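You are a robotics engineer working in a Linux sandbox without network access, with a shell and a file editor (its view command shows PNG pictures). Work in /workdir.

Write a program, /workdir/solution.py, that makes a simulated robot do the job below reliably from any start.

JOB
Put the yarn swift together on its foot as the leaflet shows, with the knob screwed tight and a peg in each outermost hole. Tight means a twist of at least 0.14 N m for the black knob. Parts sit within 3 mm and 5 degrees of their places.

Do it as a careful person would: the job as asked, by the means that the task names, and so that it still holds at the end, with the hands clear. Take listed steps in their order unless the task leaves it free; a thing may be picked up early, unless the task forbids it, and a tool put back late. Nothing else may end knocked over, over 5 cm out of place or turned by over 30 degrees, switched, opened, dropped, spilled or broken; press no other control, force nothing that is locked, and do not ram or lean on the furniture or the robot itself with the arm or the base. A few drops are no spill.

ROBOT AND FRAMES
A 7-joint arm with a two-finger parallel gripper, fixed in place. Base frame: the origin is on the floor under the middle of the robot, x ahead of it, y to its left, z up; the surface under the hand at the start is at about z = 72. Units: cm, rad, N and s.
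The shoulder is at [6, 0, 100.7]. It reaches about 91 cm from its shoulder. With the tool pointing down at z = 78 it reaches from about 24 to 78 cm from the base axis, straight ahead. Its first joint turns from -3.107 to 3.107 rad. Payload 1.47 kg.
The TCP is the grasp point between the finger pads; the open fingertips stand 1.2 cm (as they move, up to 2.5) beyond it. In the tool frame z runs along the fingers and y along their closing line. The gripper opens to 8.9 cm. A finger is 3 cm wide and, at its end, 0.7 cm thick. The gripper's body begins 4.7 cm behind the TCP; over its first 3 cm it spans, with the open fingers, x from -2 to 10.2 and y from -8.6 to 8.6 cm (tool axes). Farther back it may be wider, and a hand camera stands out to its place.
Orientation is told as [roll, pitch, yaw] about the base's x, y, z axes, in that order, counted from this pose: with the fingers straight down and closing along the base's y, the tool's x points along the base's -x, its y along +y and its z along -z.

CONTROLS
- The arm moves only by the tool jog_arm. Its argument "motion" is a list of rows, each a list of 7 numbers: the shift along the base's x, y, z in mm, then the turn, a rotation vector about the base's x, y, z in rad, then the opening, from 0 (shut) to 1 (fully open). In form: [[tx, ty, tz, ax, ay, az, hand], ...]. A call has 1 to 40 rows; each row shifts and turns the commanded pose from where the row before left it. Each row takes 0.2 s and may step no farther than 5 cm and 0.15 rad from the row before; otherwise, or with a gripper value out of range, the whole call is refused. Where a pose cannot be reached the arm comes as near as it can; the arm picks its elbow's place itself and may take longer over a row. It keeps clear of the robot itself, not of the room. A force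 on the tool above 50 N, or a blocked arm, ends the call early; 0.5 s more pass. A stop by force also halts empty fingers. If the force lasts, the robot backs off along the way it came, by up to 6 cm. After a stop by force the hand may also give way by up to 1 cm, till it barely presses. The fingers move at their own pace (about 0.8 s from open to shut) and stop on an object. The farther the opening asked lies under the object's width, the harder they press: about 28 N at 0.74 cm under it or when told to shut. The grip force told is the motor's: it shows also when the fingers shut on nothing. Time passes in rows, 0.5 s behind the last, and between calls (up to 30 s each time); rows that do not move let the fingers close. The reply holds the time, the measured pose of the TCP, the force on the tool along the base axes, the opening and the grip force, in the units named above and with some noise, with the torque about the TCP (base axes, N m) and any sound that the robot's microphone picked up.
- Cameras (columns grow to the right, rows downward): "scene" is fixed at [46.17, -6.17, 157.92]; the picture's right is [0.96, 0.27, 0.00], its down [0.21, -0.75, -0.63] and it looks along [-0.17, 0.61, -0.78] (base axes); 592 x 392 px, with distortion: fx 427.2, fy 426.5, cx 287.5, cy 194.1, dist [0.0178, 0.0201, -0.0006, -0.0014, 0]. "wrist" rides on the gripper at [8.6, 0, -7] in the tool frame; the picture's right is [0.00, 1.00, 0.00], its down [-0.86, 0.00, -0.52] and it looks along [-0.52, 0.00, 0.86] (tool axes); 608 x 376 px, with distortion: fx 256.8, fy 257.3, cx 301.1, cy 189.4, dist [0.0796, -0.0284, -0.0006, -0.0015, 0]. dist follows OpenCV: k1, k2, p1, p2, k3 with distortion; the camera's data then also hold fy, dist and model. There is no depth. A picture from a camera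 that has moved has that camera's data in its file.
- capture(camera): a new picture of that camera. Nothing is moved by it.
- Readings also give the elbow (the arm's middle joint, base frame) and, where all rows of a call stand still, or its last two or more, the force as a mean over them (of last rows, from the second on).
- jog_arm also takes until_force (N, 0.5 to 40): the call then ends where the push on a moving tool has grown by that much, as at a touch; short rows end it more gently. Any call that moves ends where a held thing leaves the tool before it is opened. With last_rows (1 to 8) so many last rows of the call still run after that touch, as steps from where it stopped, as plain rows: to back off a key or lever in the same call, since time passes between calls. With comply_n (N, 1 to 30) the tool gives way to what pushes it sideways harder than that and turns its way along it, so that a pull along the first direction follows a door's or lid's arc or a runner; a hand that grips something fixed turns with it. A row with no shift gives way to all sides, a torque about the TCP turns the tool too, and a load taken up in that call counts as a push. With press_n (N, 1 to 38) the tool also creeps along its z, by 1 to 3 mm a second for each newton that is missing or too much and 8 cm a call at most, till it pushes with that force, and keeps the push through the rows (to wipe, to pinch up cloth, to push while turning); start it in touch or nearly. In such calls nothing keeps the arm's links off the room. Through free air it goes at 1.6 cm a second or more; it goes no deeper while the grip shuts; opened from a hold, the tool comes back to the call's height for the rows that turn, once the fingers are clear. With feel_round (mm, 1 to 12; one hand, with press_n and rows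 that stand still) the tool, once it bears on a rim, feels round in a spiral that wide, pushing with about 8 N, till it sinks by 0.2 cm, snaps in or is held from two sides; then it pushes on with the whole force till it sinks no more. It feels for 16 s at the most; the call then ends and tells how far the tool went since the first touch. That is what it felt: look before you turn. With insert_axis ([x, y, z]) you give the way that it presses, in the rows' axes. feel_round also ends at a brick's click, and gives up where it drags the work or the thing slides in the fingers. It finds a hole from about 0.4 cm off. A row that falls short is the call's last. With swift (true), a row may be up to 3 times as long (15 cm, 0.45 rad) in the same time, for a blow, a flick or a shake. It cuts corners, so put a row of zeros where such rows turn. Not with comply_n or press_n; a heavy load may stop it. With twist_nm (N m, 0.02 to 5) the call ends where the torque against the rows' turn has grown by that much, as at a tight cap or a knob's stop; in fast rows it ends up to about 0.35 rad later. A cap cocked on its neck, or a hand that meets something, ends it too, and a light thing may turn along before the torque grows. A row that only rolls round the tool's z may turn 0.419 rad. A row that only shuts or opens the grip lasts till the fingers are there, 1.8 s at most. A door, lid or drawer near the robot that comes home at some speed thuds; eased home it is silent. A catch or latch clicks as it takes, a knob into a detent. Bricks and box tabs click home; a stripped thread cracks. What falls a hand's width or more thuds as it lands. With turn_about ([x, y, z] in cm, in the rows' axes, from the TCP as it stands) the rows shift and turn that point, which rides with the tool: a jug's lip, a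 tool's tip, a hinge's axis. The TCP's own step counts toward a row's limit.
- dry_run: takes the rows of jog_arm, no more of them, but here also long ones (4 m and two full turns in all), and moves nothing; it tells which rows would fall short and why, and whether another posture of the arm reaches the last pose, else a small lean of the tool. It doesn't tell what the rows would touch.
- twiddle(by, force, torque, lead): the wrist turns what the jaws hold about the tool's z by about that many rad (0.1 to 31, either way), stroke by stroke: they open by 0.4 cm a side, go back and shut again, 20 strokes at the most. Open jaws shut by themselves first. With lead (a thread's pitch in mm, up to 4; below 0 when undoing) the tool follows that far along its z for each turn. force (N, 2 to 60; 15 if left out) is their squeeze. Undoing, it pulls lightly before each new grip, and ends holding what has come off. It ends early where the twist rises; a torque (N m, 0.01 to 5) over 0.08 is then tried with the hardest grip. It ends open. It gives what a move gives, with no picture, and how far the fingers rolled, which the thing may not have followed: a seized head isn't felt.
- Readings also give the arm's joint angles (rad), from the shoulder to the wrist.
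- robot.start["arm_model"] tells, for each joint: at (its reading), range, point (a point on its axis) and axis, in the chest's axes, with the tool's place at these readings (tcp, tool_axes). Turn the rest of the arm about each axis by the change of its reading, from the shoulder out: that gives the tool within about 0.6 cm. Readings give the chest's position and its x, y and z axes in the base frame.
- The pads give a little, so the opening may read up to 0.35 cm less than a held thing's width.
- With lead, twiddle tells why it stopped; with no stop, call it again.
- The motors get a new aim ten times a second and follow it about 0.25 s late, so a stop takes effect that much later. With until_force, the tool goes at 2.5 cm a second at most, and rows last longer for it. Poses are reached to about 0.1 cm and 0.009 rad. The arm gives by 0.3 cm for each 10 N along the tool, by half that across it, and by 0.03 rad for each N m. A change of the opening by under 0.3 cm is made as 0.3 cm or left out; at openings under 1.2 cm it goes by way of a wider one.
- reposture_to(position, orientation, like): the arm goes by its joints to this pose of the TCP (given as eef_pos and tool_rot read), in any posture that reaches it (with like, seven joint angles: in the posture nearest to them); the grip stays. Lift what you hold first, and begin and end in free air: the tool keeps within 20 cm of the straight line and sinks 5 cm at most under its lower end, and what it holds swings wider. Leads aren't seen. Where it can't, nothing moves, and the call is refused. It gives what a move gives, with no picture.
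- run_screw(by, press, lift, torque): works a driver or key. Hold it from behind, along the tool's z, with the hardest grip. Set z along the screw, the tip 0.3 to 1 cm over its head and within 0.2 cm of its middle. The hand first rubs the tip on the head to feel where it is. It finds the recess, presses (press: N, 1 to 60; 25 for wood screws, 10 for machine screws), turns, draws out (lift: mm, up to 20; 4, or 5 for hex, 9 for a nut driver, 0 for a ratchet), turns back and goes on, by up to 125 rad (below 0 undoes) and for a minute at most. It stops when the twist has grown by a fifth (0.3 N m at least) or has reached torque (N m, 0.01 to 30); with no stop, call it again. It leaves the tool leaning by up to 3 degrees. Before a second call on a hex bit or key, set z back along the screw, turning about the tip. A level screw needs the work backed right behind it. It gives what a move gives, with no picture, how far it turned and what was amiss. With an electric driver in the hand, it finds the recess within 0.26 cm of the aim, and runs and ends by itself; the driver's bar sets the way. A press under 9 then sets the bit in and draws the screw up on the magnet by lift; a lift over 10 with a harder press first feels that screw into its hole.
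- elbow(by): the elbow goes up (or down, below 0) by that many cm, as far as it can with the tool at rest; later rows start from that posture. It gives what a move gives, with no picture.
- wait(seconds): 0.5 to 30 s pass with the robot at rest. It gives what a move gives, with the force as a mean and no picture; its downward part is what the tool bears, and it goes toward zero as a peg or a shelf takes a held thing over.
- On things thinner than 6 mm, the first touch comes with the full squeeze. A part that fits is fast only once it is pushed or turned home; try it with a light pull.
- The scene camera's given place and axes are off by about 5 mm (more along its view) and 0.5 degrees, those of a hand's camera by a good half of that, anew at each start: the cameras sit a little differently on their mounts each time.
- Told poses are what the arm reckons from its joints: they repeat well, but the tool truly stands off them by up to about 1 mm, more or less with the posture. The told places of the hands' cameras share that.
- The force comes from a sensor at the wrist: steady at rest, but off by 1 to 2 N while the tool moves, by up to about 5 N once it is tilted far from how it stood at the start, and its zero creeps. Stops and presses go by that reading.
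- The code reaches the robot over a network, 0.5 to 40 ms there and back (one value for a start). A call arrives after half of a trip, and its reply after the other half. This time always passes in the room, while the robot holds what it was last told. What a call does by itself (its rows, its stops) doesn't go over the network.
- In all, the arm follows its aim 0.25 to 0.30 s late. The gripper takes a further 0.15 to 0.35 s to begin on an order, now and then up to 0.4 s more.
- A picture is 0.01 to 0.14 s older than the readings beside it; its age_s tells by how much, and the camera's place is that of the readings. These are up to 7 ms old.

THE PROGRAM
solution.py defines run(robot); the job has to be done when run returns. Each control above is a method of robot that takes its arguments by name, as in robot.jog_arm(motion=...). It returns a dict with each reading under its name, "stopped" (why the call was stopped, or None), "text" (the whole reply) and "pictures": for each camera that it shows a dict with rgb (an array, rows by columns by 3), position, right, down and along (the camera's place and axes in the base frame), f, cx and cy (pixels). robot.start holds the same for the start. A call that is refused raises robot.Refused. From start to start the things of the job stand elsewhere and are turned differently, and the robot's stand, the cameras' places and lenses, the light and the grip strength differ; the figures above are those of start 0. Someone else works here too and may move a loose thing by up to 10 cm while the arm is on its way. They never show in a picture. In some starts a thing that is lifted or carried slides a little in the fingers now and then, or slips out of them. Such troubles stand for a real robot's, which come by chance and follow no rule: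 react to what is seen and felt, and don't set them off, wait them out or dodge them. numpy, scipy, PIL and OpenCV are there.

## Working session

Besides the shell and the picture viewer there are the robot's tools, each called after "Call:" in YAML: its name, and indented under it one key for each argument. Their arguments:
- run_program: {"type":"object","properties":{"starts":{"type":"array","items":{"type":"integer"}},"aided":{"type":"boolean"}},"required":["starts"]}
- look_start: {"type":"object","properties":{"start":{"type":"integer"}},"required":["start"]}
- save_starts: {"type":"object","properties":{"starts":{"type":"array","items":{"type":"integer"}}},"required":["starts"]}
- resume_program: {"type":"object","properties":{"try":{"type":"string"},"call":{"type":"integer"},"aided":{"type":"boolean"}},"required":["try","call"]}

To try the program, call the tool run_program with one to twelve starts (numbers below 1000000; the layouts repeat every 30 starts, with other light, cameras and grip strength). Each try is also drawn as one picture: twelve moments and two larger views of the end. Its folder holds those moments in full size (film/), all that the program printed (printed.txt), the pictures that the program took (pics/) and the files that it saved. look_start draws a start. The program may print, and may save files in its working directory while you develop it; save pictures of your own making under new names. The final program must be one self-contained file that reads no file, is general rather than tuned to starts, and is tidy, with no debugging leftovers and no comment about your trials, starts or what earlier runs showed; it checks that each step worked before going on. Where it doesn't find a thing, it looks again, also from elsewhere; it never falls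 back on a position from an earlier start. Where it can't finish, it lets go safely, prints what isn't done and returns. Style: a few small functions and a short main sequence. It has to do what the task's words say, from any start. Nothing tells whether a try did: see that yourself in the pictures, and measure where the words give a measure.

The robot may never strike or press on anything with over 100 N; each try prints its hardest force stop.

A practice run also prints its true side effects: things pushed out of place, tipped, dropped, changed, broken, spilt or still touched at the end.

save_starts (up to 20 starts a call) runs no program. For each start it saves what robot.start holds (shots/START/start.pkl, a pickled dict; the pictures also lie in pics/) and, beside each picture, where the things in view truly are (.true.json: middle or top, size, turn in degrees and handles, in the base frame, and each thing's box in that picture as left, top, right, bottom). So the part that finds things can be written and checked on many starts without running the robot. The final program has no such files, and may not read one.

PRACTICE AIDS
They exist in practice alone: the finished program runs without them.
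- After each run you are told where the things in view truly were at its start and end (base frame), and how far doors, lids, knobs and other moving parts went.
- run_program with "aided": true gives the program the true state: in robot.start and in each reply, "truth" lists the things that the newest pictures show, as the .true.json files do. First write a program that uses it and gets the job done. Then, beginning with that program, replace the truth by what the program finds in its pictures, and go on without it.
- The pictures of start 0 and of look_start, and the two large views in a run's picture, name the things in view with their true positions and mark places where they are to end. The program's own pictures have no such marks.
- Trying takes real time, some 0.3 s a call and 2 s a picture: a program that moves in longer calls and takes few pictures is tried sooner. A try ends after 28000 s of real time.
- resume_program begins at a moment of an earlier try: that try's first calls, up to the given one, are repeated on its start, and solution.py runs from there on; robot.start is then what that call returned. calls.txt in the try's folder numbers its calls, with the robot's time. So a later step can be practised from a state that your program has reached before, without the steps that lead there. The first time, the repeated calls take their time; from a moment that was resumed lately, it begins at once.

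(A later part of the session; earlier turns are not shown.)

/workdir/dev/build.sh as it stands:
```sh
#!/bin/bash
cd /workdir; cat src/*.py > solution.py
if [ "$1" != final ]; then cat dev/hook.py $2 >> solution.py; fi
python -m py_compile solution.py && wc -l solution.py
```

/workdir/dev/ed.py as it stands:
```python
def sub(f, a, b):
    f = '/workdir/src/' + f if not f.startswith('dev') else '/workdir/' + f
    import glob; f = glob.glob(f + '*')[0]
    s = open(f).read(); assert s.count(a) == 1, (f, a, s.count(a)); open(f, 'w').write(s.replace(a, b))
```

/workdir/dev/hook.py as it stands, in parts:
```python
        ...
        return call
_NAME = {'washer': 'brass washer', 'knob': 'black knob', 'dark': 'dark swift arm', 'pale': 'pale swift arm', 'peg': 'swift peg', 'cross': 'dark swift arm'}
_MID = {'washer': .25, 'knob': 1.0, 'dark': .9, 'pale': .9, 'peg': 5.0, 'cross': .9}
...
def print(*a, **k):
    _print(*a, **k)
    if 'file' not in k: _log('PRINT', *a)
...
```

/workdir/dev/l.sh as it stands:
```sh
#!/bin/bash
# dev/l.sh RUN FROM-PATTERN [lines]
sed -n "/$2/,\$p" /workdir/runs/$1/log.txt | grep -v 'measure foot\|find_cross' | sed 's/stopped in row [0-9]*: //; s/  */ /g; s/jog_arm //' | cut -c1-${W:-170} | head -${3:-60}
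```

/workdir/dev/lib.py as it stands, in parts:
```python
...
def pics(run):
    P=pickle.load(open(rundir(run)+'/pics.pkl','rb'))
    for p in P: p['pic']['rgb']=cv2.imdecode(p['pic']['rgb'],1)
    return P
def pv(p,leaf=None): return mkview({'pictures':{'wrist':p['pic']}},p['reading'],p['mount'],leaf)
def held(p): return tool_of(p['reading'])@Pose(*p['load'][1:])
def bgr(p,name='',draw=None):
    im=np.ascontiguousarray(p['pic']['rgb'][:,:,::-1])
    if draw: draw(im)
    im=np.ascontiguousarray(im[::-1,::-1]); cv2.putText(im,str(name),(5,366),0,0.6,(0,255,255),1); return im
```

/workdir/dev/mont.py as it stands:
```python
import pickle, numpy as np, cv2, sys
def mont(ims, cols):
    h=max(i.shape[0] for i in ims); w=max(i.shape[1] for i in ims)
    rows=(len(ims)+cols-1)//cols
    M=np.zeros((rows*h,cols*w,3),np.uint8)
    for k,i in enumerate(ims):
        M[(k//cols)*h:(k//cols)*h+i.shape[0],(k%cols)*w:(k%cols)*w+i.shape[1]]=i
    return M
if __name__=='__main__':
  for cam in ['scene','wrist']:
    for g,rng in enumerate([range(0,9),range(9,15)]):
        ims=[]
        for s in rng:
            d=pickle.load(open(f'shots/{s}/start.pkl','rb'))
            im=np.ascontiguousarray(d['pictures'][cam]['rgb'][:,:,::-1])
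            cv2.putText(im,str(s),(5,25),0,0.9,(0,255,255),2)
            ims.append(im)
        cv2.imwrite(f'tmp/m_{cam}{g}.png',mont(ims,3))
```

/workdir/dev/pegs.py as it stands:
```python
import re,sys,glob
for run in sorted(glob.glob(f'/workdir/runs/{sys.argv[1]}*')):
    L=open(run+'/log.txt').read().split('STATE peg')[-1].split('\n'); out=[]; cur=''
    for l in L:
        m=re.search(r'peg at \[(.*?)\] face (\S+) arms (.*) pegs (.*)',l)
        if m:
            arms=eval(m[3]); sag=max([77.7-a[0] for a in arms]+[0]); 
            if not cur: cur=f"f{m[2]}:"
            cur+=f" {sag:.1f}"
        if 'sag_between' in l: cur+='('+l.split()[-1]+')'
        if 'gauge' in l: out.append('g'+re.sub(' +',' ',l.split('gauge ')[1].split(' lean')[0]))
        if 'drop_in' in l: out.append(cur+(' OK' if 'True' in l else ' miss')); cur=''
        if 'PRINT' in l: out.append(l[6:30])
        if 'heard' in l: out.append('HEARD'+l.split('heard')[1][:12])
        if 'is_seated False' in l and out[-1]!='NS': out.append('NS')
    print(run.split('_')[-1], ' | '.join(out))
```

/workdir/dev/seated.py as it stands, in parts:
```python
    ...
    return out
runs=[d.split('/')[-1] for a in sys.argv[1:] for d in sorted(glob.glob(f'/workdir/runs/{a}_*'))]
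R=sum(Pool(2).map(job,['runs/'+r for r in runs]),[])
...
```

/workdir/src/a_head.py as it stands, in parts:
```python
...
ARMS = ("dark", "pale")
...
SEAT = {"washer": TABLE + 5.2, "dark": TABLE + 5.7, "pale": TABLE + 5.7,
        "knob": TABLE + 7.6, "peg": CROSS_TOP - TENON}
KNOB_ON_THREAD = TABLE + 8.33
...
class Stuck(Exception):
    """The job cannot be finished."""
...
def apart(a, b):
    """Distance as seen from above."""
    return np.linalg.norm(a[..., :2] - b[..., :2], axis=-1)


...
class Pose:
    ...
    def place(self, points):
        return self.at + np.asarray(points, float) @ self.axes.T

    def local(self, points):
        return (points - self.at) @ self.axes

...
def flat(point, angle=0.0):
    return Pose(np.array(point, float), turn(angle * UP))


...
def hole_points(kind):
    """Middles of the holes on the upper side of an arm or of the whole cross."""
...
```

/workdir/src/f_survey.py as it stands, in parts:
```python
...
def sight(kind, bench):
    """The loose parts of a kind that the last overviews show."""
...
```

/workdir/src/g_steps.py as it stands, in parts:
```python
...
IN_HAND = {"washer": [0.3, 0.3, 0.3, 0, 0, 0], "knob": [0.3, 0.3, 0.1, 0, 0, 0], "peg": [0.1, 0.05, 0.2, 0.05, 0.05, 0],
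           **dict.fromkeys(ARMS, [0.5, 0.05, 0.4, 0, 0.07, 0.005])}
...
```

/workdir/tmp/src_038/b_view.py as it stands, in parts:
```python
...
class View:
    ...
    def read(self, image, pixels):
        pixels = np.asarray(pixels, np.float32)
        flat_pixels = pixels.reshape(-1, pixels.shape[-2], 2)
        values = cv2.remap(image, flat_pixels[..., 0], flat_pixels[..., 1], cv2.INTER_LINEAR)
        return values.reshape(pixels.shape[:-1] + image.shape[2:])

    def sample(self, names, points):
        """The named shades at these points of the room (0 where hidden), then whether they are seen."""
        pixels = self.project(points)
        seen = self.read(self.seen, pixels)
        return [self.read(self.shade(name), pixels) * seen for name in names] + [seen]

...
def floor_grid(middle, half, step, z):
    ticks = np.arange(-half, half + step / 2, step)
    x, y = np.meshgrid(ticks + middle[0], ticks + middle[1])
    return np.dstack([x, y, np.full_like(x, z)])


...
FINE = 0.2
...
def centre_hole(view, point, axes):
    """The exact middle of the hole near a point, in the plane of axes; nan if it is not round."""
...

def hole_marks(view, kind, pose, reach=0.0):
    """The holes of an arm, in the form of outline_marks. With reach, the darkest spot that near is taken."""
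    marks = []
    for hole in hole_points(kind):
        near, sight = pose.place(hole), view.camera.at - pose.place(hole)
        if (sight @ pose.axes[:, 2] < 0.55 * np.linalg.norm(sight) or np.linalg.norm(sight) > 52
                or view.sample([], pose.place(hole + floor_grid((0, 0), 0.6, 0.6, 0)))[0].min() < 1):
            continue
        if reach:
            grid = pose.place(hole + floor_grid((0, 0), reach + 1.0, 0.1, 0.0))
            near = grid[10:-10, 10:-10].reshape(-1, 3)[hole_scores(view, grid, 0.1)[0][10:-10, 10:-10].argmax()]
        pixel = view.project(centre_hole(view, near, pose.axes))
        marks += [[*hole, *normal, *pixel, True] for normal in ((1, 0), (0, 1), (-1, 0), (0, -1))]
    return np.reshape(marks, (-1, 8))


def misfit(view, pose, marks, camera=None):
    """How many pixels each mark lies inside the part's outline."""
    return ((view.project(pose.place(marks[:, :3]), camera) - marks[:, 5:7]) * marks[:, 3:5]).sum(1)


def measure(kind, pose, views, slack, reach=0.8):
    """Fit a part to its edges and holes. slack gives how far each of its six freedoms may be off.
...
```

```bash
cd /workdir && for k in washer dark pale; do for t in True False; do echo -n "$k $t: "; grep -h -B1 "is_seated $t $k" runs/039_*/log.txt | grep measure | sed 's/.*moved \[\(.*\)\] share \([0-9.]*\).*/\2(\1)/' | tr -s ' ' | tr '\n' ' '; echo; done; done; python dev/pegs.py 039 | cut -c1-200 | head -60
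```

```text
washer True: 0.85(-0.06 -0.01 0.07) 0.89(-0.03 -0.01 0. ) 0.74(-0.02 0.03 -0.02) 0.66(-0.07 0.05 -0. ) 0.87(-0.02 -0. -0. ) 0.77(-0.02 0.02 -0.16) 0.69(-0.02 0.03 0.04) 0.81(-0.03 0.01 -0.1 ) 
washer False: 0.01( 0.05 0.03 -0.11) 
dark True: 0.84(0.01 0.03 0.05) 0.85( 0.04 -0.01 -0.03) 0.71( 0.01 -0.02 0.02) 0.72( 0.03 -0.01 0.01) 0.72(0.03 0.01 0.08) 0.70(0. 0.01 0.05) 0.73(0.05 0.01 0.09) 0.70( 0.06 -0.01 -0.05) 0.71(-0.01 0.01 -0.03) 0.72( 0.05 -0.03 -0.01) 0.71(-0.01 -0.02 -0.05) 
dark False: 
pale True: 0.74(0.01 0. 0.12) 0.75(-0.02 0.02 0.04) 0.79(-0.02 -0. 0.03) 0.78(0. 0. 0.06) 0.83( 0. -0. -0.03) 0.83(0.03 0.02 0.02) 0.79( 0.02 0.02 -0.01) 0.83( 0.01 -0. 0.03) 
pale False: 0.09( 0.02 -0.04 0.36) 0.07( 0.06 -0.08 -0.72) 
start30 f-30: 0.0 0.0(0.01) 0.0(-0.01) OK | NS | f120: 0.0 0.0(0.06) 0.0(0.11) OK | NS | f-120: 0.0 0.3(0.28) miss | f-120: 0.0 0.0(0.02) 0.0(0.03) OK | NS | f40: 0.0 0.0(0.03) 0.0(0.02) OK | The swif
start31 f-40: 0.0 0.0(-0.03) 0.0(0.01) OK | NS | f120: 0.0 0.0(0.05) 0.0(0.02) OK | NS | f-130: 0.0 0.0(0.01) 0.0(0.12) OK | NS | f30: 0.0 0.0(0.01) 0.0(0.06) OK | The swift is put togethe
start33 f-60: 0.0 0.0(0.08) 0.0(0.02) OK | NS | f80: 0.0 0.0(0.04) 0.0(0.03) OK | NS | f-160: 0.0 0.0(0.04) 0.0(0.07) OK | NS | f10: 0.0 0.0(0.02) 0.0(0.05) OK | The swift is put togethe
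start34 f-60: 0.0 0.0(0.03) 0.0(0.03) OK | NS | f90: 0.0 0.0(-0.04) 0.0(-0.05) OK | NS | f-160: 0.0 0.0(0.01) 0.0(0.06) OK | NS | f10: 0.0 0.0(0.05) 0.0(0.01) OK | The swift is put togethe
start36 f10: 0.0 0.3(0.30) miss | f10: 0.0 0.1(0.14) 0.0(0.11) OK | NS | f-170: 0.0 0.0(0.05) 0.0(0.07) OK | NS | f-70: 0.0 0.0(0.08) 0.0(-0.02) OK | NS | the peg has slid in the  | NS | f80: 0.0 0.0(
start38 Not done: knob, peg (the
start41 f10: 0.0 0.0(0.03) 0.0(0.05) OK | NS | f-160: 0.0 0.0(0.03) 0.0(0.03) OK | NS | f-60: 0.0 0.0(0.02) 0.0(0.00) OK | NS | Not done: peg (not found
start43 f10: 0.0 0.0(0.02) 0.0(0.01) OK | NS | f-150: 0.0 0.0(0.04) 0.0(0.04) OK | NS | f-60: 0.0 0.0(-0.05) 0.0(-0.01) OK | NS | the peg has slid in the  | NS | the peg has slid in the  | NS | f90: 0
```

```bash
cd /workdir/dev && python - <<'EOF'
from ed import sub
sub('g_', '''            break
    else:
        raise Stuck("the knob does not come tight")
    if abs(grip.at[2] - hand.pose.at[2] - (KNOB_ON_THREAD - SEAT["knob"])) > 0.35:
        raise Stuck("the knob has not run down its thread")
''', '''            return
    raise Stuck("the knob does not come tight")
''')
sub('f_', '''    """Whether the last overviews show a part in its seat."""
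    seat = bench.cross @ part.pose
    pose, share = measure(part.kind, seat, bench.views, [0.1, 0.1, 0.5, 0.02, 0.02, 0.02 * (part.kind in ARMS)])
    return share > 0.35 and np.linalg.norm(pose.at - seat.at) < 0.35
''', '''    """Whether the last overviews show a part in its seat. The arms have some play, which shifts the pegs' holes."""
    seat, play = bench.cross @ part.pose, 0.3 if part.kind == "peg" else 0.1
    pose, share = measure(part.kind, seat, bench.views, [play, play, 0.5, 0.02, 0.02, 0.02 * (part.kind in ARMS)])
    return share > 0.45 and apart(pose.at, seat.at) < 3 * play and abs(pose.at[2] - seat.at[2]) < 0.3
''')
EOF
cd ..; sed -i "s/elif 'is_seated False' in l/elif 'is_seated XX' in l/" dev/pegs.py; grep -n "NS" dev/pegs.py; dev/build.sh dev; dev/l.sh 039_start41 '^pick dark' 46 | grep -v "\] pic" | cut -c1-150
```

```text
15:        if 'is_seated False' in l and out[-1]!='NS': out.append('NS')
1340 solution.py
pick dark
 measure dark [21.63 65.12 72. ] ang -135.8 tilt 0.0 moved [-0.08 0.01 0. ] share 0.91 views 2 | err [ 0.03 -0.08 0. ] truetilt 0
 measure dark [21.62 65.12 72. ] ang -135.7 tilt 0.0 moved [-0.01 0.01 0. ] share 0.86 views 1 | err [ 0.02 -0.08 0. ] truetilt 0
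 [71] t=170.2 [20.14, 63.77, 74.76] F [-0.3, -0.2, 0.3] w 4.21 
insert
 measure dark [34.39 44.05 81.49] ang -45.4 tilt 2.4 moved [ 0.01 -0.01 -0.45] share 0.55 views 1 | err [-0.04 -0.03 -0.01] truetilt 3
 measure dark [34.07 44.38 81.48] ang -45.4 tilt 2.3 moved [ 0.04 -0.04 -0.47] share 0.54 views 1 | err [-0.36 0.3 -0.03] truetilt 3
 measure dark [34.77 43.67 81.56] ang -45.4 tilt 2.5 moved [ 0.04 -0.03 -0.38] share 0.44 views 1 | err [ 0.34 -0.41 0.06] truetilt 3
 measure dark [33.76 44.7 81.51] ang -45.4 tilt 2.4 moved [ 0.08 -0.07 -0.43] share 0.46 views 1 | err [-0.67 0.62 0.01] truetilt 3
 measure dark [35.08 43.35 81.52] ang -45.4 tilt 2.3 moved [-0. 0. -0.42] share 0.64 views 1 | err [ 0.65 -0.73 0.02] truetilt 3
 measure dark [34.39 44.05 81.49] ang -45.4 tilt 2.4 moved [ 0.01 -0.01 -0.45] share 0.55 views 1 | err [-0.04 -0.03 -0.01] truetilt 3
 sight_seat [34.31 44.16 77.7 ] shift [0. 0. 0.]
 [80] t=187.6 [35.12, 43.39, 83.93] F [0.2, -0.1, 0.4] w 2.59 TOUCH 
 [81] t=188.8 [35.11, 43.37, 83.93] F [0.2, -0.3, 0.7] w 2.59 TOUCH 
 measure dark [33.62 44.89 81.9 ] ang -45.0 tilt 0.2 moved [-0.03 0.04 -0.47] share 0.67 views 1 | err [-0.08 0.09 -0. ] truetilt 0
 measure dark [33.33 45.18 81.92] ang -45.0 tilt 0.2 moved [ 0.03 -0.02 -0.47] share 0.58 views 1 | err [-0.37 0.38 0.02] truetilt 0
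 measure dark [34.04 44.47 81.96] ang -44.9 tilt 0.2 moved [ 0.03 -0.02 -0.38] share 0.50 views 1 | err [ 0.34 -0.33 0.06] truetilt 0
 measure dark [33.32 45.19 81.94] ang -44.9 tilt 0.2 moved [ 0.37 -0.36 -0.47] share 0.59 views 1 | err [-0.38 0.39 0.04] truetilt 0
 measure dark [34.39 44.12 81.96] ang -45.0 tilt 0.2 moved [ 0.03 -0.01 -0.36] share 0.49 views 1 | err [ 0.69 -0.68 0.06] truetilt 0
 measure dark [34.36 44.15 81.87] ang -45.0 tilt 0.2 moved [ 0.01 -0. -0.03] share 0.49 views 1 | err [ 0.66 -0.65 -0.03] truetilt 0
 sight_seat [34.31 44.15 77.7 ] shift [0. 0. 0.]
 [92] t=208.6 [35.83, 42.65, 83.21] F [-0.7, 0.6, -1.3] w 2.59 TOUCH 
 [93] t=210.2 [35.83, 42.64, 82.72] F [-0.7, 0.7, 0.1] w 2.59 TOUCH 
 [94] t=211.2 [35.83, 42.64, 82.73] F [-0.7, 0.4, 0.8] w 2.59 TOUCH 
 [95] t=218.1 [35.8, 42.68, 80.83] F [-0.9, 0.0, 1.1] w 2.59 it sank and bears again, or is held from two sides [-0.04, 0.06, -1.88]
 [96] t=219.6 [35.83, 42.68, 80.89] F [-0.2, 0.0, -1.0] w 2.59 
 let_go dark [34.32 44.22 77.73] F [-0.2, 0.0, -1.0]
survey dark
 measure dark [34.37 44.14 77.7 ] ang 135.1 tilt 0.0 moved [0.06 0.02 0. ] share 0.73 views 3 | err [-0.03 -0.06 0. ] truetilt 0
 measure dark [34.42 44.11 77.69] ang 135.1 tilt 0.2 moved [ 0.05 -0.03 -0.01] share 0.72 views 3 | err [ 0.01 -0.09 -0.01] truetilt 0
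 is_seated True dark
 sight pale [18.8 71.23 72. ] [ 0. -0.07 0. ] ;
 sight knob [27.92 58.28 72. ] [ 0.12 -0.12 0. ] ;
 sight peg [47.44 38.9 72.5 ] [ 0.04 -0.1 0. ] ; [50.17 41.54 72.5 ] [ 0.07 -0.06 0. ] ; [52.77 38.8 72.5 ] [ 0.07 -0.1 0. ] ; [50.05 36.18 72.5 ] [ 0
STATE pale 104
pick pale
```

```bash
cd /workdir && sed -i "15d" dev/pegs.py && grep -n "\] pic" runs/039_start41/log.txt | sed -n 20,30p && cat > tmp/v.py <<'EOF'
exec(open('/workdir/dev/lib.py').read())
P=pics('039_start41')
ims=[]
for i,p in enumerate(P):
    if p['load'] and p['load'][0] in ARMS: ims.append(bgr(p,f'{i} {p["load"][0]}'))
print(len(ims))
cv2.imwrite('tmp/a.png',np.vstack([np.hstack(ims[:2]),np.hstack((ims[2:]+ims)[:2])]))
EOF
python tmp/v.py
```

```text
58:  [60] pic 19 [17.22, 55.38, 106.05] [0.0, -0.002, -0.78]
59:  [62] pic 20 [33.62, 47.68, 105.97] [-0.002, 0.124, -2.346]
60:  [64] pic 21 [44.97, 29.28, 106.05] [-0.002, 0.002, 2.368]
71:  [66] pic 22 [15.41, 68.68, 84.73] [0.005, -0.004, -2.377]
72:  [68] pic 23 [25.17, 58.63, 84.73] [-0.002, -0.002, -2.369]
74:  [70] pic 24 [20.17, 63.77, 79.23] [0.002, 0.009, -2.367]
78:  [75] pic 25 [35.78, 42.62, 84.71] [0.005, -0.004, -0.793]
89:  [84] pic 26 [35.16, 43.35, 85.05] [-0.003, 0.038, -0.784]
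105:  [100] pic 27 [17.28, 55.44, 105.95] [-0.003, 0.002, -0.78]
106:  [102] pic 28 [33.48, 47.69, 106.08] [0.0, 0.122, -2.347]
107:  [104] pic 29 [44.97, 29.33, 105.97] [0.005, -0.002, 2.363]
3
```

View /workdir/tmp/a.png

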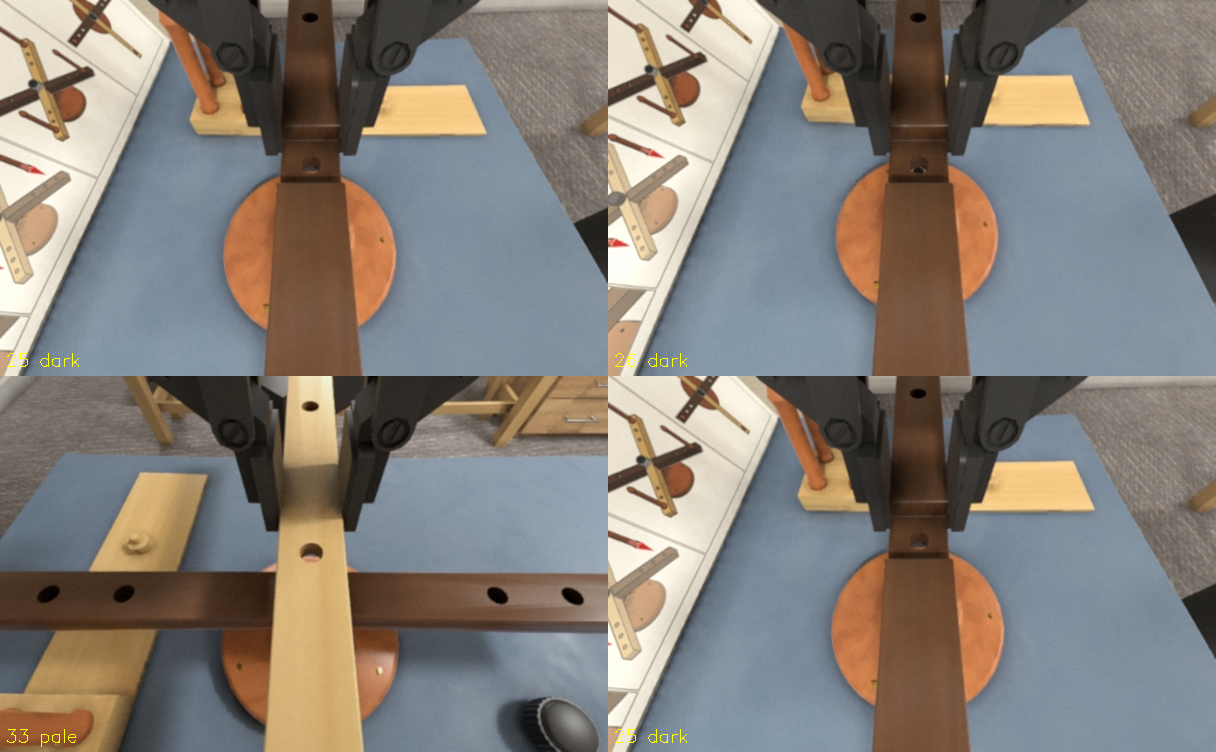

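```bash
cd /workdir && cat > dev/inhand.py <<'EOF'
exec(open('/workdir/dev/lib.py').read())
import re
from multiprocessing import Pool
src=open('/workdir/src/b_view.py').read()
def variant(cos):
    i=src.index('def hole_marks'); j=src.index('def misfit'); exec(src[i:j].replace('0.55 *',f'{cos} *'),globals())
def load(run):
    P=pics(run); D=[]
    for p in P:
        if p['load'] and p['load'][0] in ARMS and p['truth']:
            k=p['load'][0]; T=[t for t in p['truth'] if t['name']==k+' swift arm']
            if T: D.append((run,p,k,np.array(T[0]['centre'])))
    return D
def job(d):
    run,p,k,c=d; v=pv(p); rng=np.random.default_rng(1); out=[]
    h=held(p); e0=h.local(c)-[0,0,.9]
    for off in ((0,0),(.35,.3),(-.6,.45),(.8,0)):
        g=h@flat((e0[0]+off[0],0,e0[2]+off[1])); row=[]
        for cos in (.55,.42):
            variant(cos)
            fits=[measure(k,g@flat((s,0,0)),[v],IN_HAND[k],0.7) for s in (0,-.5,.5,-1,1)]
            a=max(fits,key=lambda f:round(f[1],1))
            b=max(fits,key=lambda f:np.sum(abs(misfit(v,f[0],hole_marks(v,k,f[0])))<1))
            row+=[(x[0].local(c)-[0,0,.9])[0] for x in (a,b)]
        out.append(row)
    return k,np.array(out)
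D=[d for a in sys.argv[1:] for r in sorted(glob.glob(f'/workdir/runs/{a}_*')) for d in load('runs/'+r.split('/')[-1])]
R=Pool(2).map(job,D)
for k in ARMS:
    A=np.array([r for kk,r in R if kk==k]); print(k,len(A))
    for j,n in enumerate(('.55 share','.55 holes','.42 share','.42 holes')): print('  ',n,'median',np.median(abs(A[:,:,j]),0),'>0.15:',(abs(A[:,:,j])>.15).sum(0),'max',abs(A[:,:,j]).max(0))
EOF
time python dev/inhand.py 039 037 035
```

```text
dark 33
   .55 share median [0.08 0.1  0.36 0.12] >0.15: [ 5 11 19 14] max [0.61 0.83 1.28 1.49]
   .55 holes median [0.08 0.1  0.12 0.1 ] >0.15: [ 5 12 14 12] max [1.01 0.98 0.81 1.01]
   .42 share median [0.05 0.1  0.06 0.11] >0.15: [ 4 12  7 15] max [0.29 0.42 0.37 0.93]
   .42 holes median [0.06 0.07 0.07 0.11] >0.15: [ 6 10  7 15] max [1.   0.42 0.92 0.93]
pale 23
   .55 share median [0.04 0.06 0.07 0.05] >0.15: [0 2 5 2] max [0.12 0.3  0.59 0.94]
   .55 holes median [0.04 0.05 0.06 0.04] >0.15: [1 1 4 2] max [0.2  0.25 0.31 0.85]
   .42 share median [0.04 0.04 0.07 0.04] >0.15: [0 1 8 0] max [0.1  0.39 0.78 0.1 ]
   .42 holes median [0.04 0.04 0.07 0.04] >0.15: [0 0 7 1] max [0.1  0.13 0.62 0.85]
real	1m37.603s
user	2m23.498s
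sys	0m0.618s
```

```bash
cd /workdir && python - <<'EOF'
s=open('dev/inhand.py').read()
s=s.replace('''def variant(cos):
    i=src.index('def hole_marks'); j=src.index('def misfit'); exec(src[i:j].replace('0.55 *',f'{cos} *'),globals())''','''def variant(cond):
    i=src.index('def hole_marks'); j=src.index('def sag_between'); exec(src[i:j].replace('0.55 *','0.42 *').replace('if search < FINE:\\n            marks',f'if {cond}:\\n            marks'),globals())''')
s=s.replace('for cos in (.55,.42):','for cos in ("True","search<reach"):').replace("('.55 share','.55 holes','.42 share','.42 holes')","('all share','all holes','3rd share','3rd holes')")
open('dev/inhand.py','w').write(s)
EOF
time python dev/inhand.py 039 037 035
```

```text
dark 33
   all share median [0.06 0.08 0.08 0.11] >0.15: [ 4 10 12 14] max [0.54 0.9  0.64 1.01]
   all holes median [0.05 0.08 0.1  0.09] >0.15: [ 3  8 12 12] max [0.68 0.9  1.45 0.92]
   3rd share median [0.07 0.07 0.06 0.1 ] >0.15: [ 7 10 10 12] max [0.45 0.43 0.58 0.97]
   3rd holes median [0.06 0.07 0.06 0.11] >0.15: [ 5 10  7 13] max [0.73 0.43 0.52 0.93]
pale 23
   all share median [0.04 0.04 0.05 0.04] >0.15: [0 1 0 0] max [0.1  0.21 0.12 0.1 ]
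   all holes median [0.04 0.04 0.05 0.04] >0.15: [0 0 0 1] max [0.1  0.11 0.12 0.85]
   3rd share median [0.04 0.05 0.07 0.04] >0.15: [0 0 2 0] max [0.11 0.13 0.48 0.1 ]
   3rd holes median [0.04 0.05 0.07 0.04] >0.15: [0 1 2 1] max [0.11 0.23 0.61 0.85]
real	1m49.091s
user	2m53.746s
sys	0m0.980s
```

```bash
cd /workdir && cat > tmp/v.py <<'EOF'
exec(open('/workdir/dev/inhand.py').read().split("def job(d)")[0])
D=[d for a in ('039','037','035') for r in sorted(glob.glob(f'/workdir/runs/{a}_*')) for d in load('runs/'+r.split('/')[-1]) if d[2]=='dark']
pickle.dump(D,open('tmp/darkD.pkl','wb'))
ims=[]
for run,p,k,c in D:
    v=pv(p); h=held(p); e0=h.local(c)-[0,0,.9]; g=h@flat((e0[0],0,e0[2]))
    g2=measure(k,g,[v],[0.001]+IN_HAND[k][1:],0.7)[0]
    s=''
    for hole in hole_points(k)[2:4]:
        near=g2.place(hole); sight=v.camera.at-near
        vis=v.sample([],g2.place(hole+floor_grid((0,0),.6,.6,0)))[0].min()
        s+=f" | cos {sight@g2.axes[:,2]/np.linalg.norm(sight):.2f} vis {vis:.0f} "+' '.join(f"{(g2.local(centre_hole(v,g2.place(hole+[d,0,0]),g2.axes))-hole)[0]:5.2f}" for d in (-.25,0,.25))
    print(run[5:],f"dz {(g2.at-g.at)[2]:5.2f}",s)
    im=p['pic']['rgb'][::-1,::-1,::-1]; ims.append(cv2.resize(np.clip(im[:220,270:350]*1.8,0,255).astype(np.uint8),None,fx=1.5,fy=1.5))
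ims+=[ims[0]*0]*(33-len(ims))
cv2.imwrite('tmp/a.png',np.vstack([np.hstack(ims[i:i+11]) for i in (0,11,22)]))
EOF
python tmp/v.py
```

```text
039_start30 dz  0.02  | cos 0.96 vis 0   nan   nan   nan | cos 0.80 vis 1 -0.13  0.02  0.22
039_start31 dz -0.07  | cos 0.91 vis 0   nan   nan   nan | cos 0.87 vis 1 -0.45  0.16  0.16
039_start33 dz -0.05  | cos 0.94 vis 0   nan   nan   nan | cos 0.80 vis 1   nan -0.00 -0.00
039_start34 dz -0.12  | cos 0.97 vis 0   nan   nan   nan | cos 0.80 vis 1 -0.00 -0.00   nan
039_start36 dz -0.17  | cos 0.96 vis 0   nan   nan   nan | cos 0.80 vis 1   nan -0.00   nan
039_start38 dz -0.14  | cos 0.96 vis 0   nan   nan   nan | cos 0.82 vis 1 -0.39  0.12  0.12
039_start41 dz  0.02  | cos 0.94 vis 0   nan   nan   nan | cos 0.83 vis 1 -0.31  0.01  0.01
039_start41 dz -0.15  | cos 0.95 vis 0   nan   nan   nan | cos 0.83 vis 1 -0.43 -0.02 -0.02
039_start43 dz -0.29  | cos 0.97 vis 0   nan   nan   nan | cos 0.79 vis 1 -0.02 -0.02  0.17
037_start10 dz  0.15  | cos 0.96 vis 0   nan   nan   nan | cos 0.81 vis 1 -0.11  0.01  0.08
037_start10 dz -0.12  | cos 0.97 vis 0   nan   nan   nan | cos 0.80 vis 1   nan  0.00   nan
037_start10 dz -0.16  | cos 0.97 vis 0   nan   nan   nan | cos 0.80 vis 1   nan -0.00  0.25
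037_start12 dz -0.18  | cos 0.96 vis 0   nan   nan   nan | cos 0.83 vis 1 -0.39  0.15  0.15
037_start2 dz  0.02  | cos 0.95 vis 0   nan   nan   nan | cos 0.79 vis 1  0.01  0.01  0.01
037_start35 dz -0.05  | cos 0.95 vis 0   nan   nan   nan | cos 0.80 vis 1  0.00  0.00  0.19
037_start39 dz -0.13  | cos 0.97 vis 0   nan   nan   nan | cos 0.79 vis 1   nan  0.01  0.01
037_start6 dz  0.01  | cos 0.96 vis 0   nan   nan   nan | cos 0.81 vis 1   nan  0.13  0.13
037_start6 dz  0.04  | cos 0.96 vis 0   nan   nan   nan | cos 0.81 vis 1  0.01  0.01  0.16
035_start10 dz -0.06  | cos 0.96 vis 0   nan   nan   nan | cos 0.81 vis 1 -0.46  0.00  0.36
035_start11 dz  0.00  | cos 0.94 vis 0   nan   nan   nan | cos 0.80 vis 1   nan -0.01   nan
035_start14 dz -0.02  | cos 0.94 vis 0   nan   nan   nan | cos 0.81 vis 1  0.00  0.00  0.03
035_start2 dz -0.15  | cos 0.97 vis 0   nan   nan   nan | cos 0.76 vis 1 -0.11 -0.00  0.05
035_start2 dz -0.04  | cos 0.97 vis 0   nan   nan   nan | cos 0.76 vis 1 -0.18  0.01  0.01
035_start2 dz -0.05  | cos 0.97 vis 0   nan   nan   nan | cos 0.76 vis 1 -0.19  0.00  0.00
035_start2 dz -0.02  | cos 0.97 vis 0   nan   nan   nan | cos 0.76 vis 1 -0.13  0.01  0.02
035_start2 dz  0.02  | cos 0.97 vis 0   nan   nan   nan | cos 0.76 vis 1 -0.16  0.02  0.03
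035_start2 dz -0.00  | cos 0.97 vis 0   nan   nan   nan | cos 0.76 vis 1 -0.18  0.02  0.02
035_start2 dz -0.01  | cos 0.97 vis 0   nan   nan   nan | cos 0.76 vis 1 -0.12  0.01  0.01
035_start34 dz -0.14  | cos 0.96 vis 0   nan   nan   nan | cos 0.80 vis 1   nan -0.00   nan
035_start35 dz  0.00  | cos 0.95 vis 0   nan   nan   nan | cos 0.80 vis 1  0.00  0.00  0.00
035_start37 dz -0.04  | cos 0.96 vis 0   nan   nan   nan | cos 0.78 vis 1  0.01  0.01  0.01
035_start39 dz -0.03  | cos 0.97 vis 0   nan   nan   nan | cos 0.80 vis 1  0.03  0.03  0.03
035_start39 dz -0.08  | cos 0.97 vis 0   nan   nan   nan | cos 0.79 vis 1  0.01  0.01  0.01
```

View /workdir/tmp/a.png

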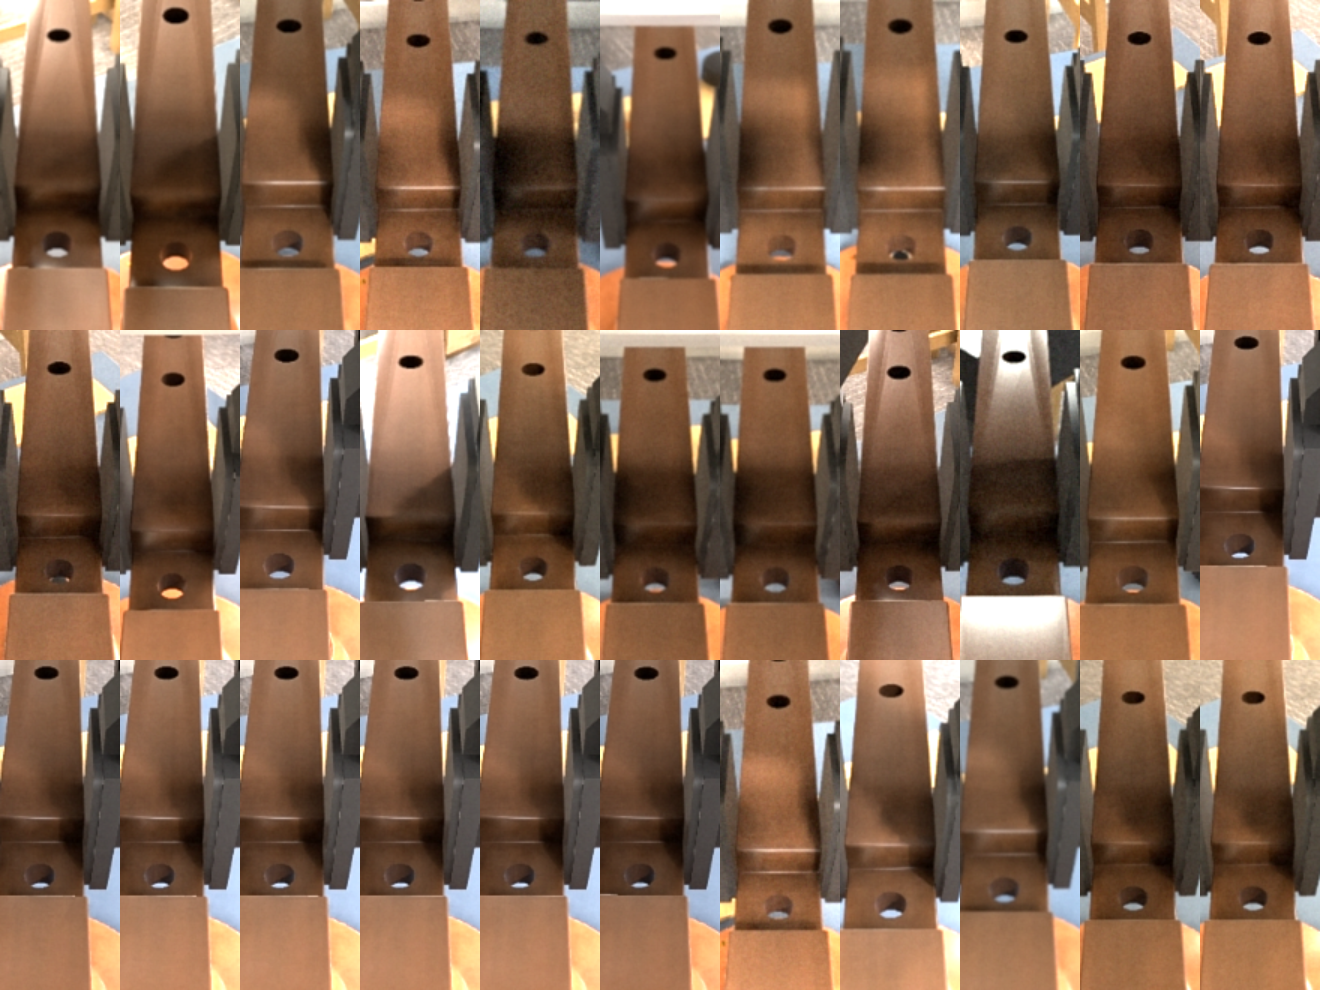

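```bash
cd /workdir
dev/build.sh dev
```

```text
1340 solution.py
```

Call:
run_program:
  starts: [38,41,62,65,67,69,70,72,74,60]
  aided: true

```text
start 38: the program ran to its end; ended at 792 s after 285 calls; force stops 0; side effects: sw peg2 on the floor; picture: runs/040_start38/film.png
truly, at the start (base frame, cm): brass washer middle [50.9, 26.5, 73.4], turned -47.0 degrees; dark swift arm middle [32.3, 43.2, 72.9], turned -156.0 degrees; pale swift arm middle [22.2, 63.7, 72.9], turned -44.0 degrees; swift peg middle [64.5, 36.7, 77.5], turned -47.0 degrees; swift peg middle [61.9, 39.5, 77.5], turned -47.0 degrees; swift peg middle [61.7, 34.1, 77.5], turned -47.0 degrees; swift peg middle [59.1, 36.9, 77.5], turned -47.0 degrees; black knob middle [46.3, 18.4, 73.4], turned -5.0 degrees; peg board middle [54.2, 29.6, 73.0], turned -47.0 degrees
truly, at the end (base frame, cm): dark swift arm middle [41.4, 44.2, 78.6], turned -67.0 degrees; pale swift arm middle [41.4, 44.2, 78.6], turned 24.0 degrees; swift peg middle [25.8, 37.0, 83.7], turned 61.0 degrees; swift peg middle [61.9, 39.5, 77.5], turned -47.0 degrees; swift peg middle [60.1, 16.7, 0.9], turned 33.0 degrees; swift peg middle [29.1, 55.5, 72.9], turned 125.0 degrees; black knob middle [41.4, 44.2, 80.6], turned 29.0 degrees; peg board middle [54.2, 29.6, 73.0], turned -47.0 degrees; leaflet middle [62.4, 59.7, 85.3], turned -48.0 degrees
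the peg has slid in the fingers; looking again
the peg has slid in the fingers; looking again
Not done: peg (not found: peg)

start 41: the program ran to its end; ended at 786 s after 297 calls; force stops 0; side effects: none; picture: runs/040_start41/film.png
truly, at the start (base frame, cm): brass washer middle [39.2, 28.6, 73.4], turned -46.0 degrees; dark swift arm middle [21.6, 65.2, 72.9], turned -46.0 degrees; pale swift arm middle [18.8, 71.3, 72.9], turned -47.0 degrees; swift peg middle [52.8, 38.9, 77.5], turned -46.0 degrees; swift peg middle [50.1, 41.6, 77.5], turned -46.0 degrees; swift peg middle [50.0, 36.3, 77.5], turned -46.0 degrees; swift peg middle [47.4, 39.0, 77.5], turned -46.0 degrees; black knob middle [27.8, 58.4, 73.0], turned -156.0 degrees; peg board middle [42.5, 31.7, 73.0], turned -46.0 degrees
truly, at the end (base frame, cm): dark swift arm middle [34.4, 44.2, 78.6], turned -41.0 degrees; pale swift arm middle [34.3, 44.2, 78.6], turned 50.0 degrees; swift peg middle [52.8, 38.9, 77.5], turned -46.0 degrees; swift peg middle [50.1, 41.6, 77.5], turned -46.0 degrees; swift peg middle [23.8, 31.9, 83.0], turned -24.0 degrees; swift peg middle [28.2, 55.9, 72.9], turned -114.0 degrees; black knob middle [34.3, 44.2, 80.6], turned -164.0 degrees; peg board middle [42.5, 31.7, 73.0], turned -46.0 degrees; leaflet middle [57.1, 59.2, 85.3], turned -45.0 degrees
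the peg has slid in the fingers; looking again
Not done: peg (not found: peg)

start 62: the program ran to its end; ended at 773 s after 290 calls; force stops 0; side effects: none; picture: runs/040_start62/film.png
truly, at the start (base frame, cm): brass washer middle [48.3, 31.1, 73.4], turned -51.0 degrees; dark swift arm middle [22.7, 63.1, 72.9], turned -48.0 degrees; pale swift arm middle [19.6, 71.3, 72.9], turned -47.0 degrees; swift peg middle [62.5, 40.3, 77.5], turned -51.0 degrees; swift peg middle [60.1, 43.2, 77.5], turned -51.0 degrees; swift peg middle [59.6, 37.9, 77.5], turned -51.0 degrees; swift peg middle [57.2, 40.8, 77.5], turned -51.0 degrees; black knob middle [38.1, 60.8, 73.0], turned 179.0 degrees
truly, at the end (base frame, cm): dark swift arm middle [37.9, 47.7, 78.6], turned 22.0 degrees; pale swift arm middle [37.9, 47.7, 78.6], turned -67.0 degrees; swift peg middle [23.0, 41.5, 83.0], turned 64.0 degrees; swift peg middle [52.9, 54.0, 83.0], turned -39.0 degrees; swift peg middle [31.6, 62.7, 83.0], turned 31.0 degrees; swift peg middle [44.0, 32.8, 83.0], turned -47.0 degrees; black knob middle [37.8, 47.7, 80.6], turned -158.0 degrees; peg board middle [51.7, 33.9, 73.0], turned -51.0 degrees; leaflet middle [60.0, 63.3, 85.3], turned -42.0 degrees; light switch rocker middle [74.6, 64.7, 119.3], turned to 7.0 degrees (shut -7.0, open 7.0)
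truly, parts that move: light switch rocker turns from -7 (shut) to 7 (open) degrees: 7 at the start, 7 to 7 on the way, 7 at the end
the peg has slid in the fingers; looking again
The swift is put together.

start 65: the program ran to its end; ended at 738 s after 271 calls; force stops 0; side effects: none; picture: runs/040_start65/film.png
truly, at the start (base frame, cm): brass washer middle [50.0, 30.3, 73.4], turned -52.0 degrees; dark swift arm middle [30.5, 63.8, 72.9], turned -48.0 degrees; pale swift arm middle [29.6, 73.3, 72.9], turned -46.0 degrees; swift peg middle [64.4, 39.3, 77.5], turned -52.0 degrees; swift peg middle [62.1, 42.3, 77.5], turned -52.0 degrees; swift peg middle [61.5, 36.9, 77.5], turned -52.0 degrees; swift peg middle [59.1, 39.9, 77.5], turned -52.0 degrees; black knob middle [29.7, 52.1, 73.0], turned -130.0 degrees
truly, at the end (base frame, cm): dark swift arm middle [44.9, 47.7, 78.6], turned 8.0 degrees; pale swift arm middle [44.9, 47.8, 78.6], turned -82.0 degrees; swift peg middle [61.0, 50.1, 83.0], turned -43.0 degrees; swift peg middle [28.9, 45.6, 83.0], turned 46.0 degrees; swift peg middle [42.6, 63.8, 83.0], turned -95.0 degrees; swift peg middle [47.1, 31.7, 83.0], turned -55.0 degrees; black knob middle [44.9, 47.7, 80.6], turned 155.0 degrees; peg board middle [53.5, 33.1, 73.0], turned -52.0 degrees; leaflet middle [67.8, 63.5, 85.3], turned -45.0 degrees; light switch rocker middle [81.7, 64.7, 119.3], turned to 7.0 degrees (shut -7.0, open 7.0)
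truly, parts that move: light switch rocker turns from -7 (shut) to 7 (open) degrees: 7 at the start, 7 to 7 on the way, 7 at the end
the knob has moved; looking again
The swift is put together.

start 67: the program ran to its end; ended at 755 s after 272 calls; force stops 0; side effects: none; picture: runs/040_start67/film.png
truly, at the start (base frame, cm): brass washer middle [39.5, 20.6, 73.4], turned -54.0 degrees; dark swift arm middle [23.5, 54.1, 72.9], turned -47.0 degrees; pale swift arm middle [16.8, 62.4, 72.9], turned -47.0 degrees; swift peg middle [54.3, 29.0, 77.5], turned -54.0 degrees; swift peg middle [52.1, 32.1, 77.5], turned -54.0 degrees; swift peg middle [51.2, 26.7, 77.5], turned -54.0 degrees; swift peg middle [49.0, 29.8, 77.5], turned -54.0 degrees; black knob middle [21.3, 35.2, 73.0], turned 165.0 degrees; peg board middle [43.1, 23.3, 73.0], turned -54.0 degrees
truly, at the end (base frame, cm): dark swift arm middle [34.3, 37.1, 78.6], turned 30.0 degrees; pale swift arm middle [34.3, 37.1, 78.6], turned -60.0 degrees; swift peg middle [26.2, 51.2, 83.0], turned 57.0 degrees; swift peg middle [42.3, 23.0, 83.0], turned -54.0 degrees; swift peg middle [48.3, 45.1, 83.0], turned -85.0 degrees; swift peg middle [20.1, 29.1, 83.0], turned -22.0 degrees; black knob middle [34.3, 37.1, 80.6], turned 95.0 degrees; peg board middle [43.1, 23.3, 73.0], turned -54.0 degrees; leaflet middle [57.3, 52.9, 85.3], turned -46.0 degrees
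the peg has slid in the fingers; looking again
The swift is put together.

start 69: the program ran to its end; ended at 729 s after 274 calls; force stops 0; side effects: none; picture: runs/040_start69/film.png
truly, at the start (base frame, cm): brass washer middle [37.9, 22.7, 73.4], turned -52.0 degrees; dark swift arm middle [17.9, 56.6, 72.9], turned -46.0 degrees; pale swift arm middle [21.8, 71.6, 72.9], turned 125.0 degrees; swift peg middle [52.4, 31.6, 77.5], turned -52.0 degrees; swift peg middle [50.1, 34.6, 77.5], turned -52.0 degrees; swift peg middle [49.4, 29.3, 77.5], turned -52.0 degrees; swift peg middle [47.1, 32.3, 77.5], turned -52.0 degrees; black knob middle [35.2, 50.1, 73.0], turned 72.0 degrees
truly, at the end (base frame, cm): dark swift arm middle [30.7, 40.7, 78.6], turned 8.0 degrees; pale swift arm middle [30.7, 40.7, 78.6], turned 97.0 degrees; swift peg middle [46.8, 42.8, 83.0], turned -34.0 degrees; swift peg middle [14.6, 38.7, 83.0], turned -85.0 degrees; swift peg middle [28.6, 56.8, 83.0], turned -66.0 degrees; swift peg middle [32.9, 24.6, 83.0], turned -46.0 degrees; black knob middle [30.8, 40.7, 80.6], turned 109.0 degrees; peg board middle [41.5, 25.5, 73.0], turned -52.0 degrees; leaflet middle [53.2, 57.3, 85.3], turned -46.0 degrees
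The swift is put together.

start 70: the program ran to its end; ended at 749 s after 273 calls; force stops 0; side effects: none; picture: runs/040_start70/film.png
truly, at the start (base frame, cm): brass washer middle [58.9, 16.4, 73.4], turned -42.0 degrees; dark swift arm middle [36.4, 55.1, 72.9], turned -43.0 degrees; pale swift arm middle [29.4, 60.1, 72.9], turned -53.0 degrees; swift peg middle [71.6, 27.6, 77.5], turned -42.0 degrees; swift peg middle [68.8, 30.2, 77.5], turned -42.0 degrees; swift peg middle [69.1, 24.8, 77.5], turned -42.0 degrees; swift peg middle [66.3, 27.4, 77.5], turned -42.0 degrees; black knob middle [54.9, 44.6, 73.0], turned 6.0 degrees
truly, at the end (base frame, cm): dark swift arm middle [48.5, 37.2, 78.6], turned 15.0 degrees; pale swift arm middle [48.5, 37.2, 78.6], turned -75.0 degrees; swift peg middle [64.2, 41.2, 83.0], turned -28.0 degrees; swift peg middle [32.8, 33.1, 83.0], turned 44.0 degrees; swift peg middle [44.3, 52.9, 83.0], turned -79.0 degrees; swift peg middle [52.6, 21.6, 83.0], turned -48.0 degrees; black knob middle [48.4, 37.1, 80.6], turned 91.0 degrees; peg board middle [61.9, 19.8, 73.0], turned -42.0 degrees; leaflet middle [70.9, 53.4, 85.3], turned -47.0 degrees
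The swift is put together.

start 72: the program ran to its end; ended at 391 s after 163 calls; force stops 0; side effects: none; picture: runs/040_start72/film.png
truly, at the start (base frame, cm): brass washer middle [44.4, 31.4, 73.4], turned -56.0 degrees; dark swift arm middle [27.9, 68.3, 72.9], turned -46.0 degrees; pale swift arm middle [29.6, 80.0, 72.9], turned 130.0 degrees; swift peg middle [59.5, 39.2, 77.5], turned -56.0 degrees; swift peg middle [57.4, 42.3, 77.5], turned -56.0 degrees; swift peg middle [56.4, 37.1, 77.5], turned -56.0 degrees; swift peg middle [54.2, 40.2, 77.5], turned -56.0 degrees; black knob middle [49.0, 34.4, 73.4], turned 39.0 degrees
truly, at the end (base frame, cm): brass washer middle [37.9, 47.8, 77.5], turned -37.0 degrees; dark swift arm middle [37.9, 47.7, 78.6], turned 8.0 degrees; pale swift arm middle [29.6, 80.0, 72.9], turned 130.0 degrees; swift peg middle [59.5, 39.2, 77.5], turned -56.0 degrees; swift peg middle [57.4, 42.3, 77.5], turned -56.0 degrees; swift peg middle [56.4, 37.1, 77.5], turned -56.0 degrees; swift peg middle [54.2, 40.2, 77.5], turned -56.0 degrees; black knob middle [49.0, 34.4, 73.4], turned 39.0 degrees; peg board middle [48.1, 33.9, 73.0], turned -56.0 degrees; leaflet middle [59.5, 60.6, 85.3], turned -46.0 degrees; light switch rocker middle [74.6, 64.7, 119.3], turned to 7.0 degrees (shut -7.0, open 7.0)
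truly, parts that move: light switch rocker turns from -7 (shut) to 7 (open) degrees: 7 at the start, 7 to 7 on the way, 7 at the end
the pale is not where it was; looking again
the pale is not where it was; looking again
the pale is not where it was; looking again
the pale is not where it was; looking again
the pale is not where it was; looking again
the pale is not where it was; looking again
the pale is not where it was; looking again
the pale is not where it was; looking again
Not done: pale, knob, peg (the pale does not go into its place)

start 74: the program ran to its end; ended at 679 s after 248 calls; force stops 0; side effects: none; picture: runs/040_start74/film.png
truly, at the start (base frame, cm): brass washer middle [58.3, 22.7, 73.4], turned -49.0 degrees; dark swift arm middle [36.1, 54.1, 72.9], turned -48.0 degrees; pale swift arm middle [33.0, 63.0, 72.9], turned -38.0 degrees; swift peg middle [72.4, 32.2, 77.5], turned -49.0 degrees; swift peg middle [69.9, 35.1, 77.5], turned -49.0 degrees; swift peg middle [69.5, 29.8, 77.5], turned -49.0 degrees; swift peg middle [67.0, 32.7, 77.5], turned -49.0 degrees; black knob middle [48.4, 27.3, 73.0], turned -102.0 degrees; peg board middle [61.7, 25.6, 73.0], turned -49.0 degrees
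truly, at the end (base frame, cm): dark swift arm middle [48.5, 37.1, 78.6], turned -53.0 degrees; pale swift arm middle [48.5, 37.1, 78.6], turned 38.0 degrees; swift peg middle [58.4, 24.3, 83.0], turned -52.0 degrees; swift peg middle [38.6, 49.9, 83.0], turned 39.0 degrees; swift peg middle [35.6, 27.3, 83.0], turned -32.0 degrees; swift peg middle [61.4, 47.0, 83.0], turned -3.0 degrees; black knob middle [48.4, 37.1, 80.6], turned -134.0 degrees; peg board middle [61.7, 25.6, 73.0], turned -49.0 degrees; leaflet middle [71.9, 52.2, 85.3], turned -45.0 degrees
The swift is put together.

start 60: the program ran to its end; ended at 783 s after 285 calls; force stops 0; side effects: none; picture: runs/040_start60/film.png
truly, at the start (base frame, cm): brass washer middle [39.5, 27.6, 73.4], turned -49.0 degrees; dark swift arm middle [20.6, 54.2, 72.9], turned -18.0 degrees; pale swift arm middle [19.4, 80.5, 72.9], turned -40.0 degrees; swift peg middle [53.5, 37.2, 77.5], turned -49.0 degrees; swift peg middle [51.0, 40.1, 77.5], turned -49.0 degrees; swift peg middle [50.6, 34.7, 77.5], turned -49.0 degrees; swift peg middle [48.1, 37.6, 77.5], turned -49.0 degrees; black knob middle [24.1, 33.7, 73.0], turned 82.0 degrees
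truly, at the end (base frame, cm): dark swift arm middle [30.7, 47.8, 78.6], turned -71.0 degrees; pale swift arm middle [30.7, 47.8, 78.6], turned 18.0 degrees; swift peg middle [23.2, 29.8, 72.9], turned 65.0 degrees; swift peg middle [31.7, 62.9, 72.9], turned 78.0 degrees; swift peg middle [43.7, 57.6, 72.9], turned -125.0 degrees; swift peg middle [15.5, 42.4, 83.0], turned -8.0 degrees; black knob middle [30.8, 47.7, 80.6], turned 72.0 degrees; peg board middle [42.9, 30.5, 73.0], turned -49.0 degrees; leaflet middle [53.8, 63.0, 85.3], turned -43.0 degrees; light switch rocker middle [67.6, 64.7, 119.3], turned to 7.0 degrees (shut -7.0, open 7.0)
truly, parts that move: light switch rocker turns from -7 (shut) to 7 (open) degrees: 7 at the start, 7 to 7 on the way, 7 at the end
the dark has moved; looking again
Not done: peg (not found: peg)
```

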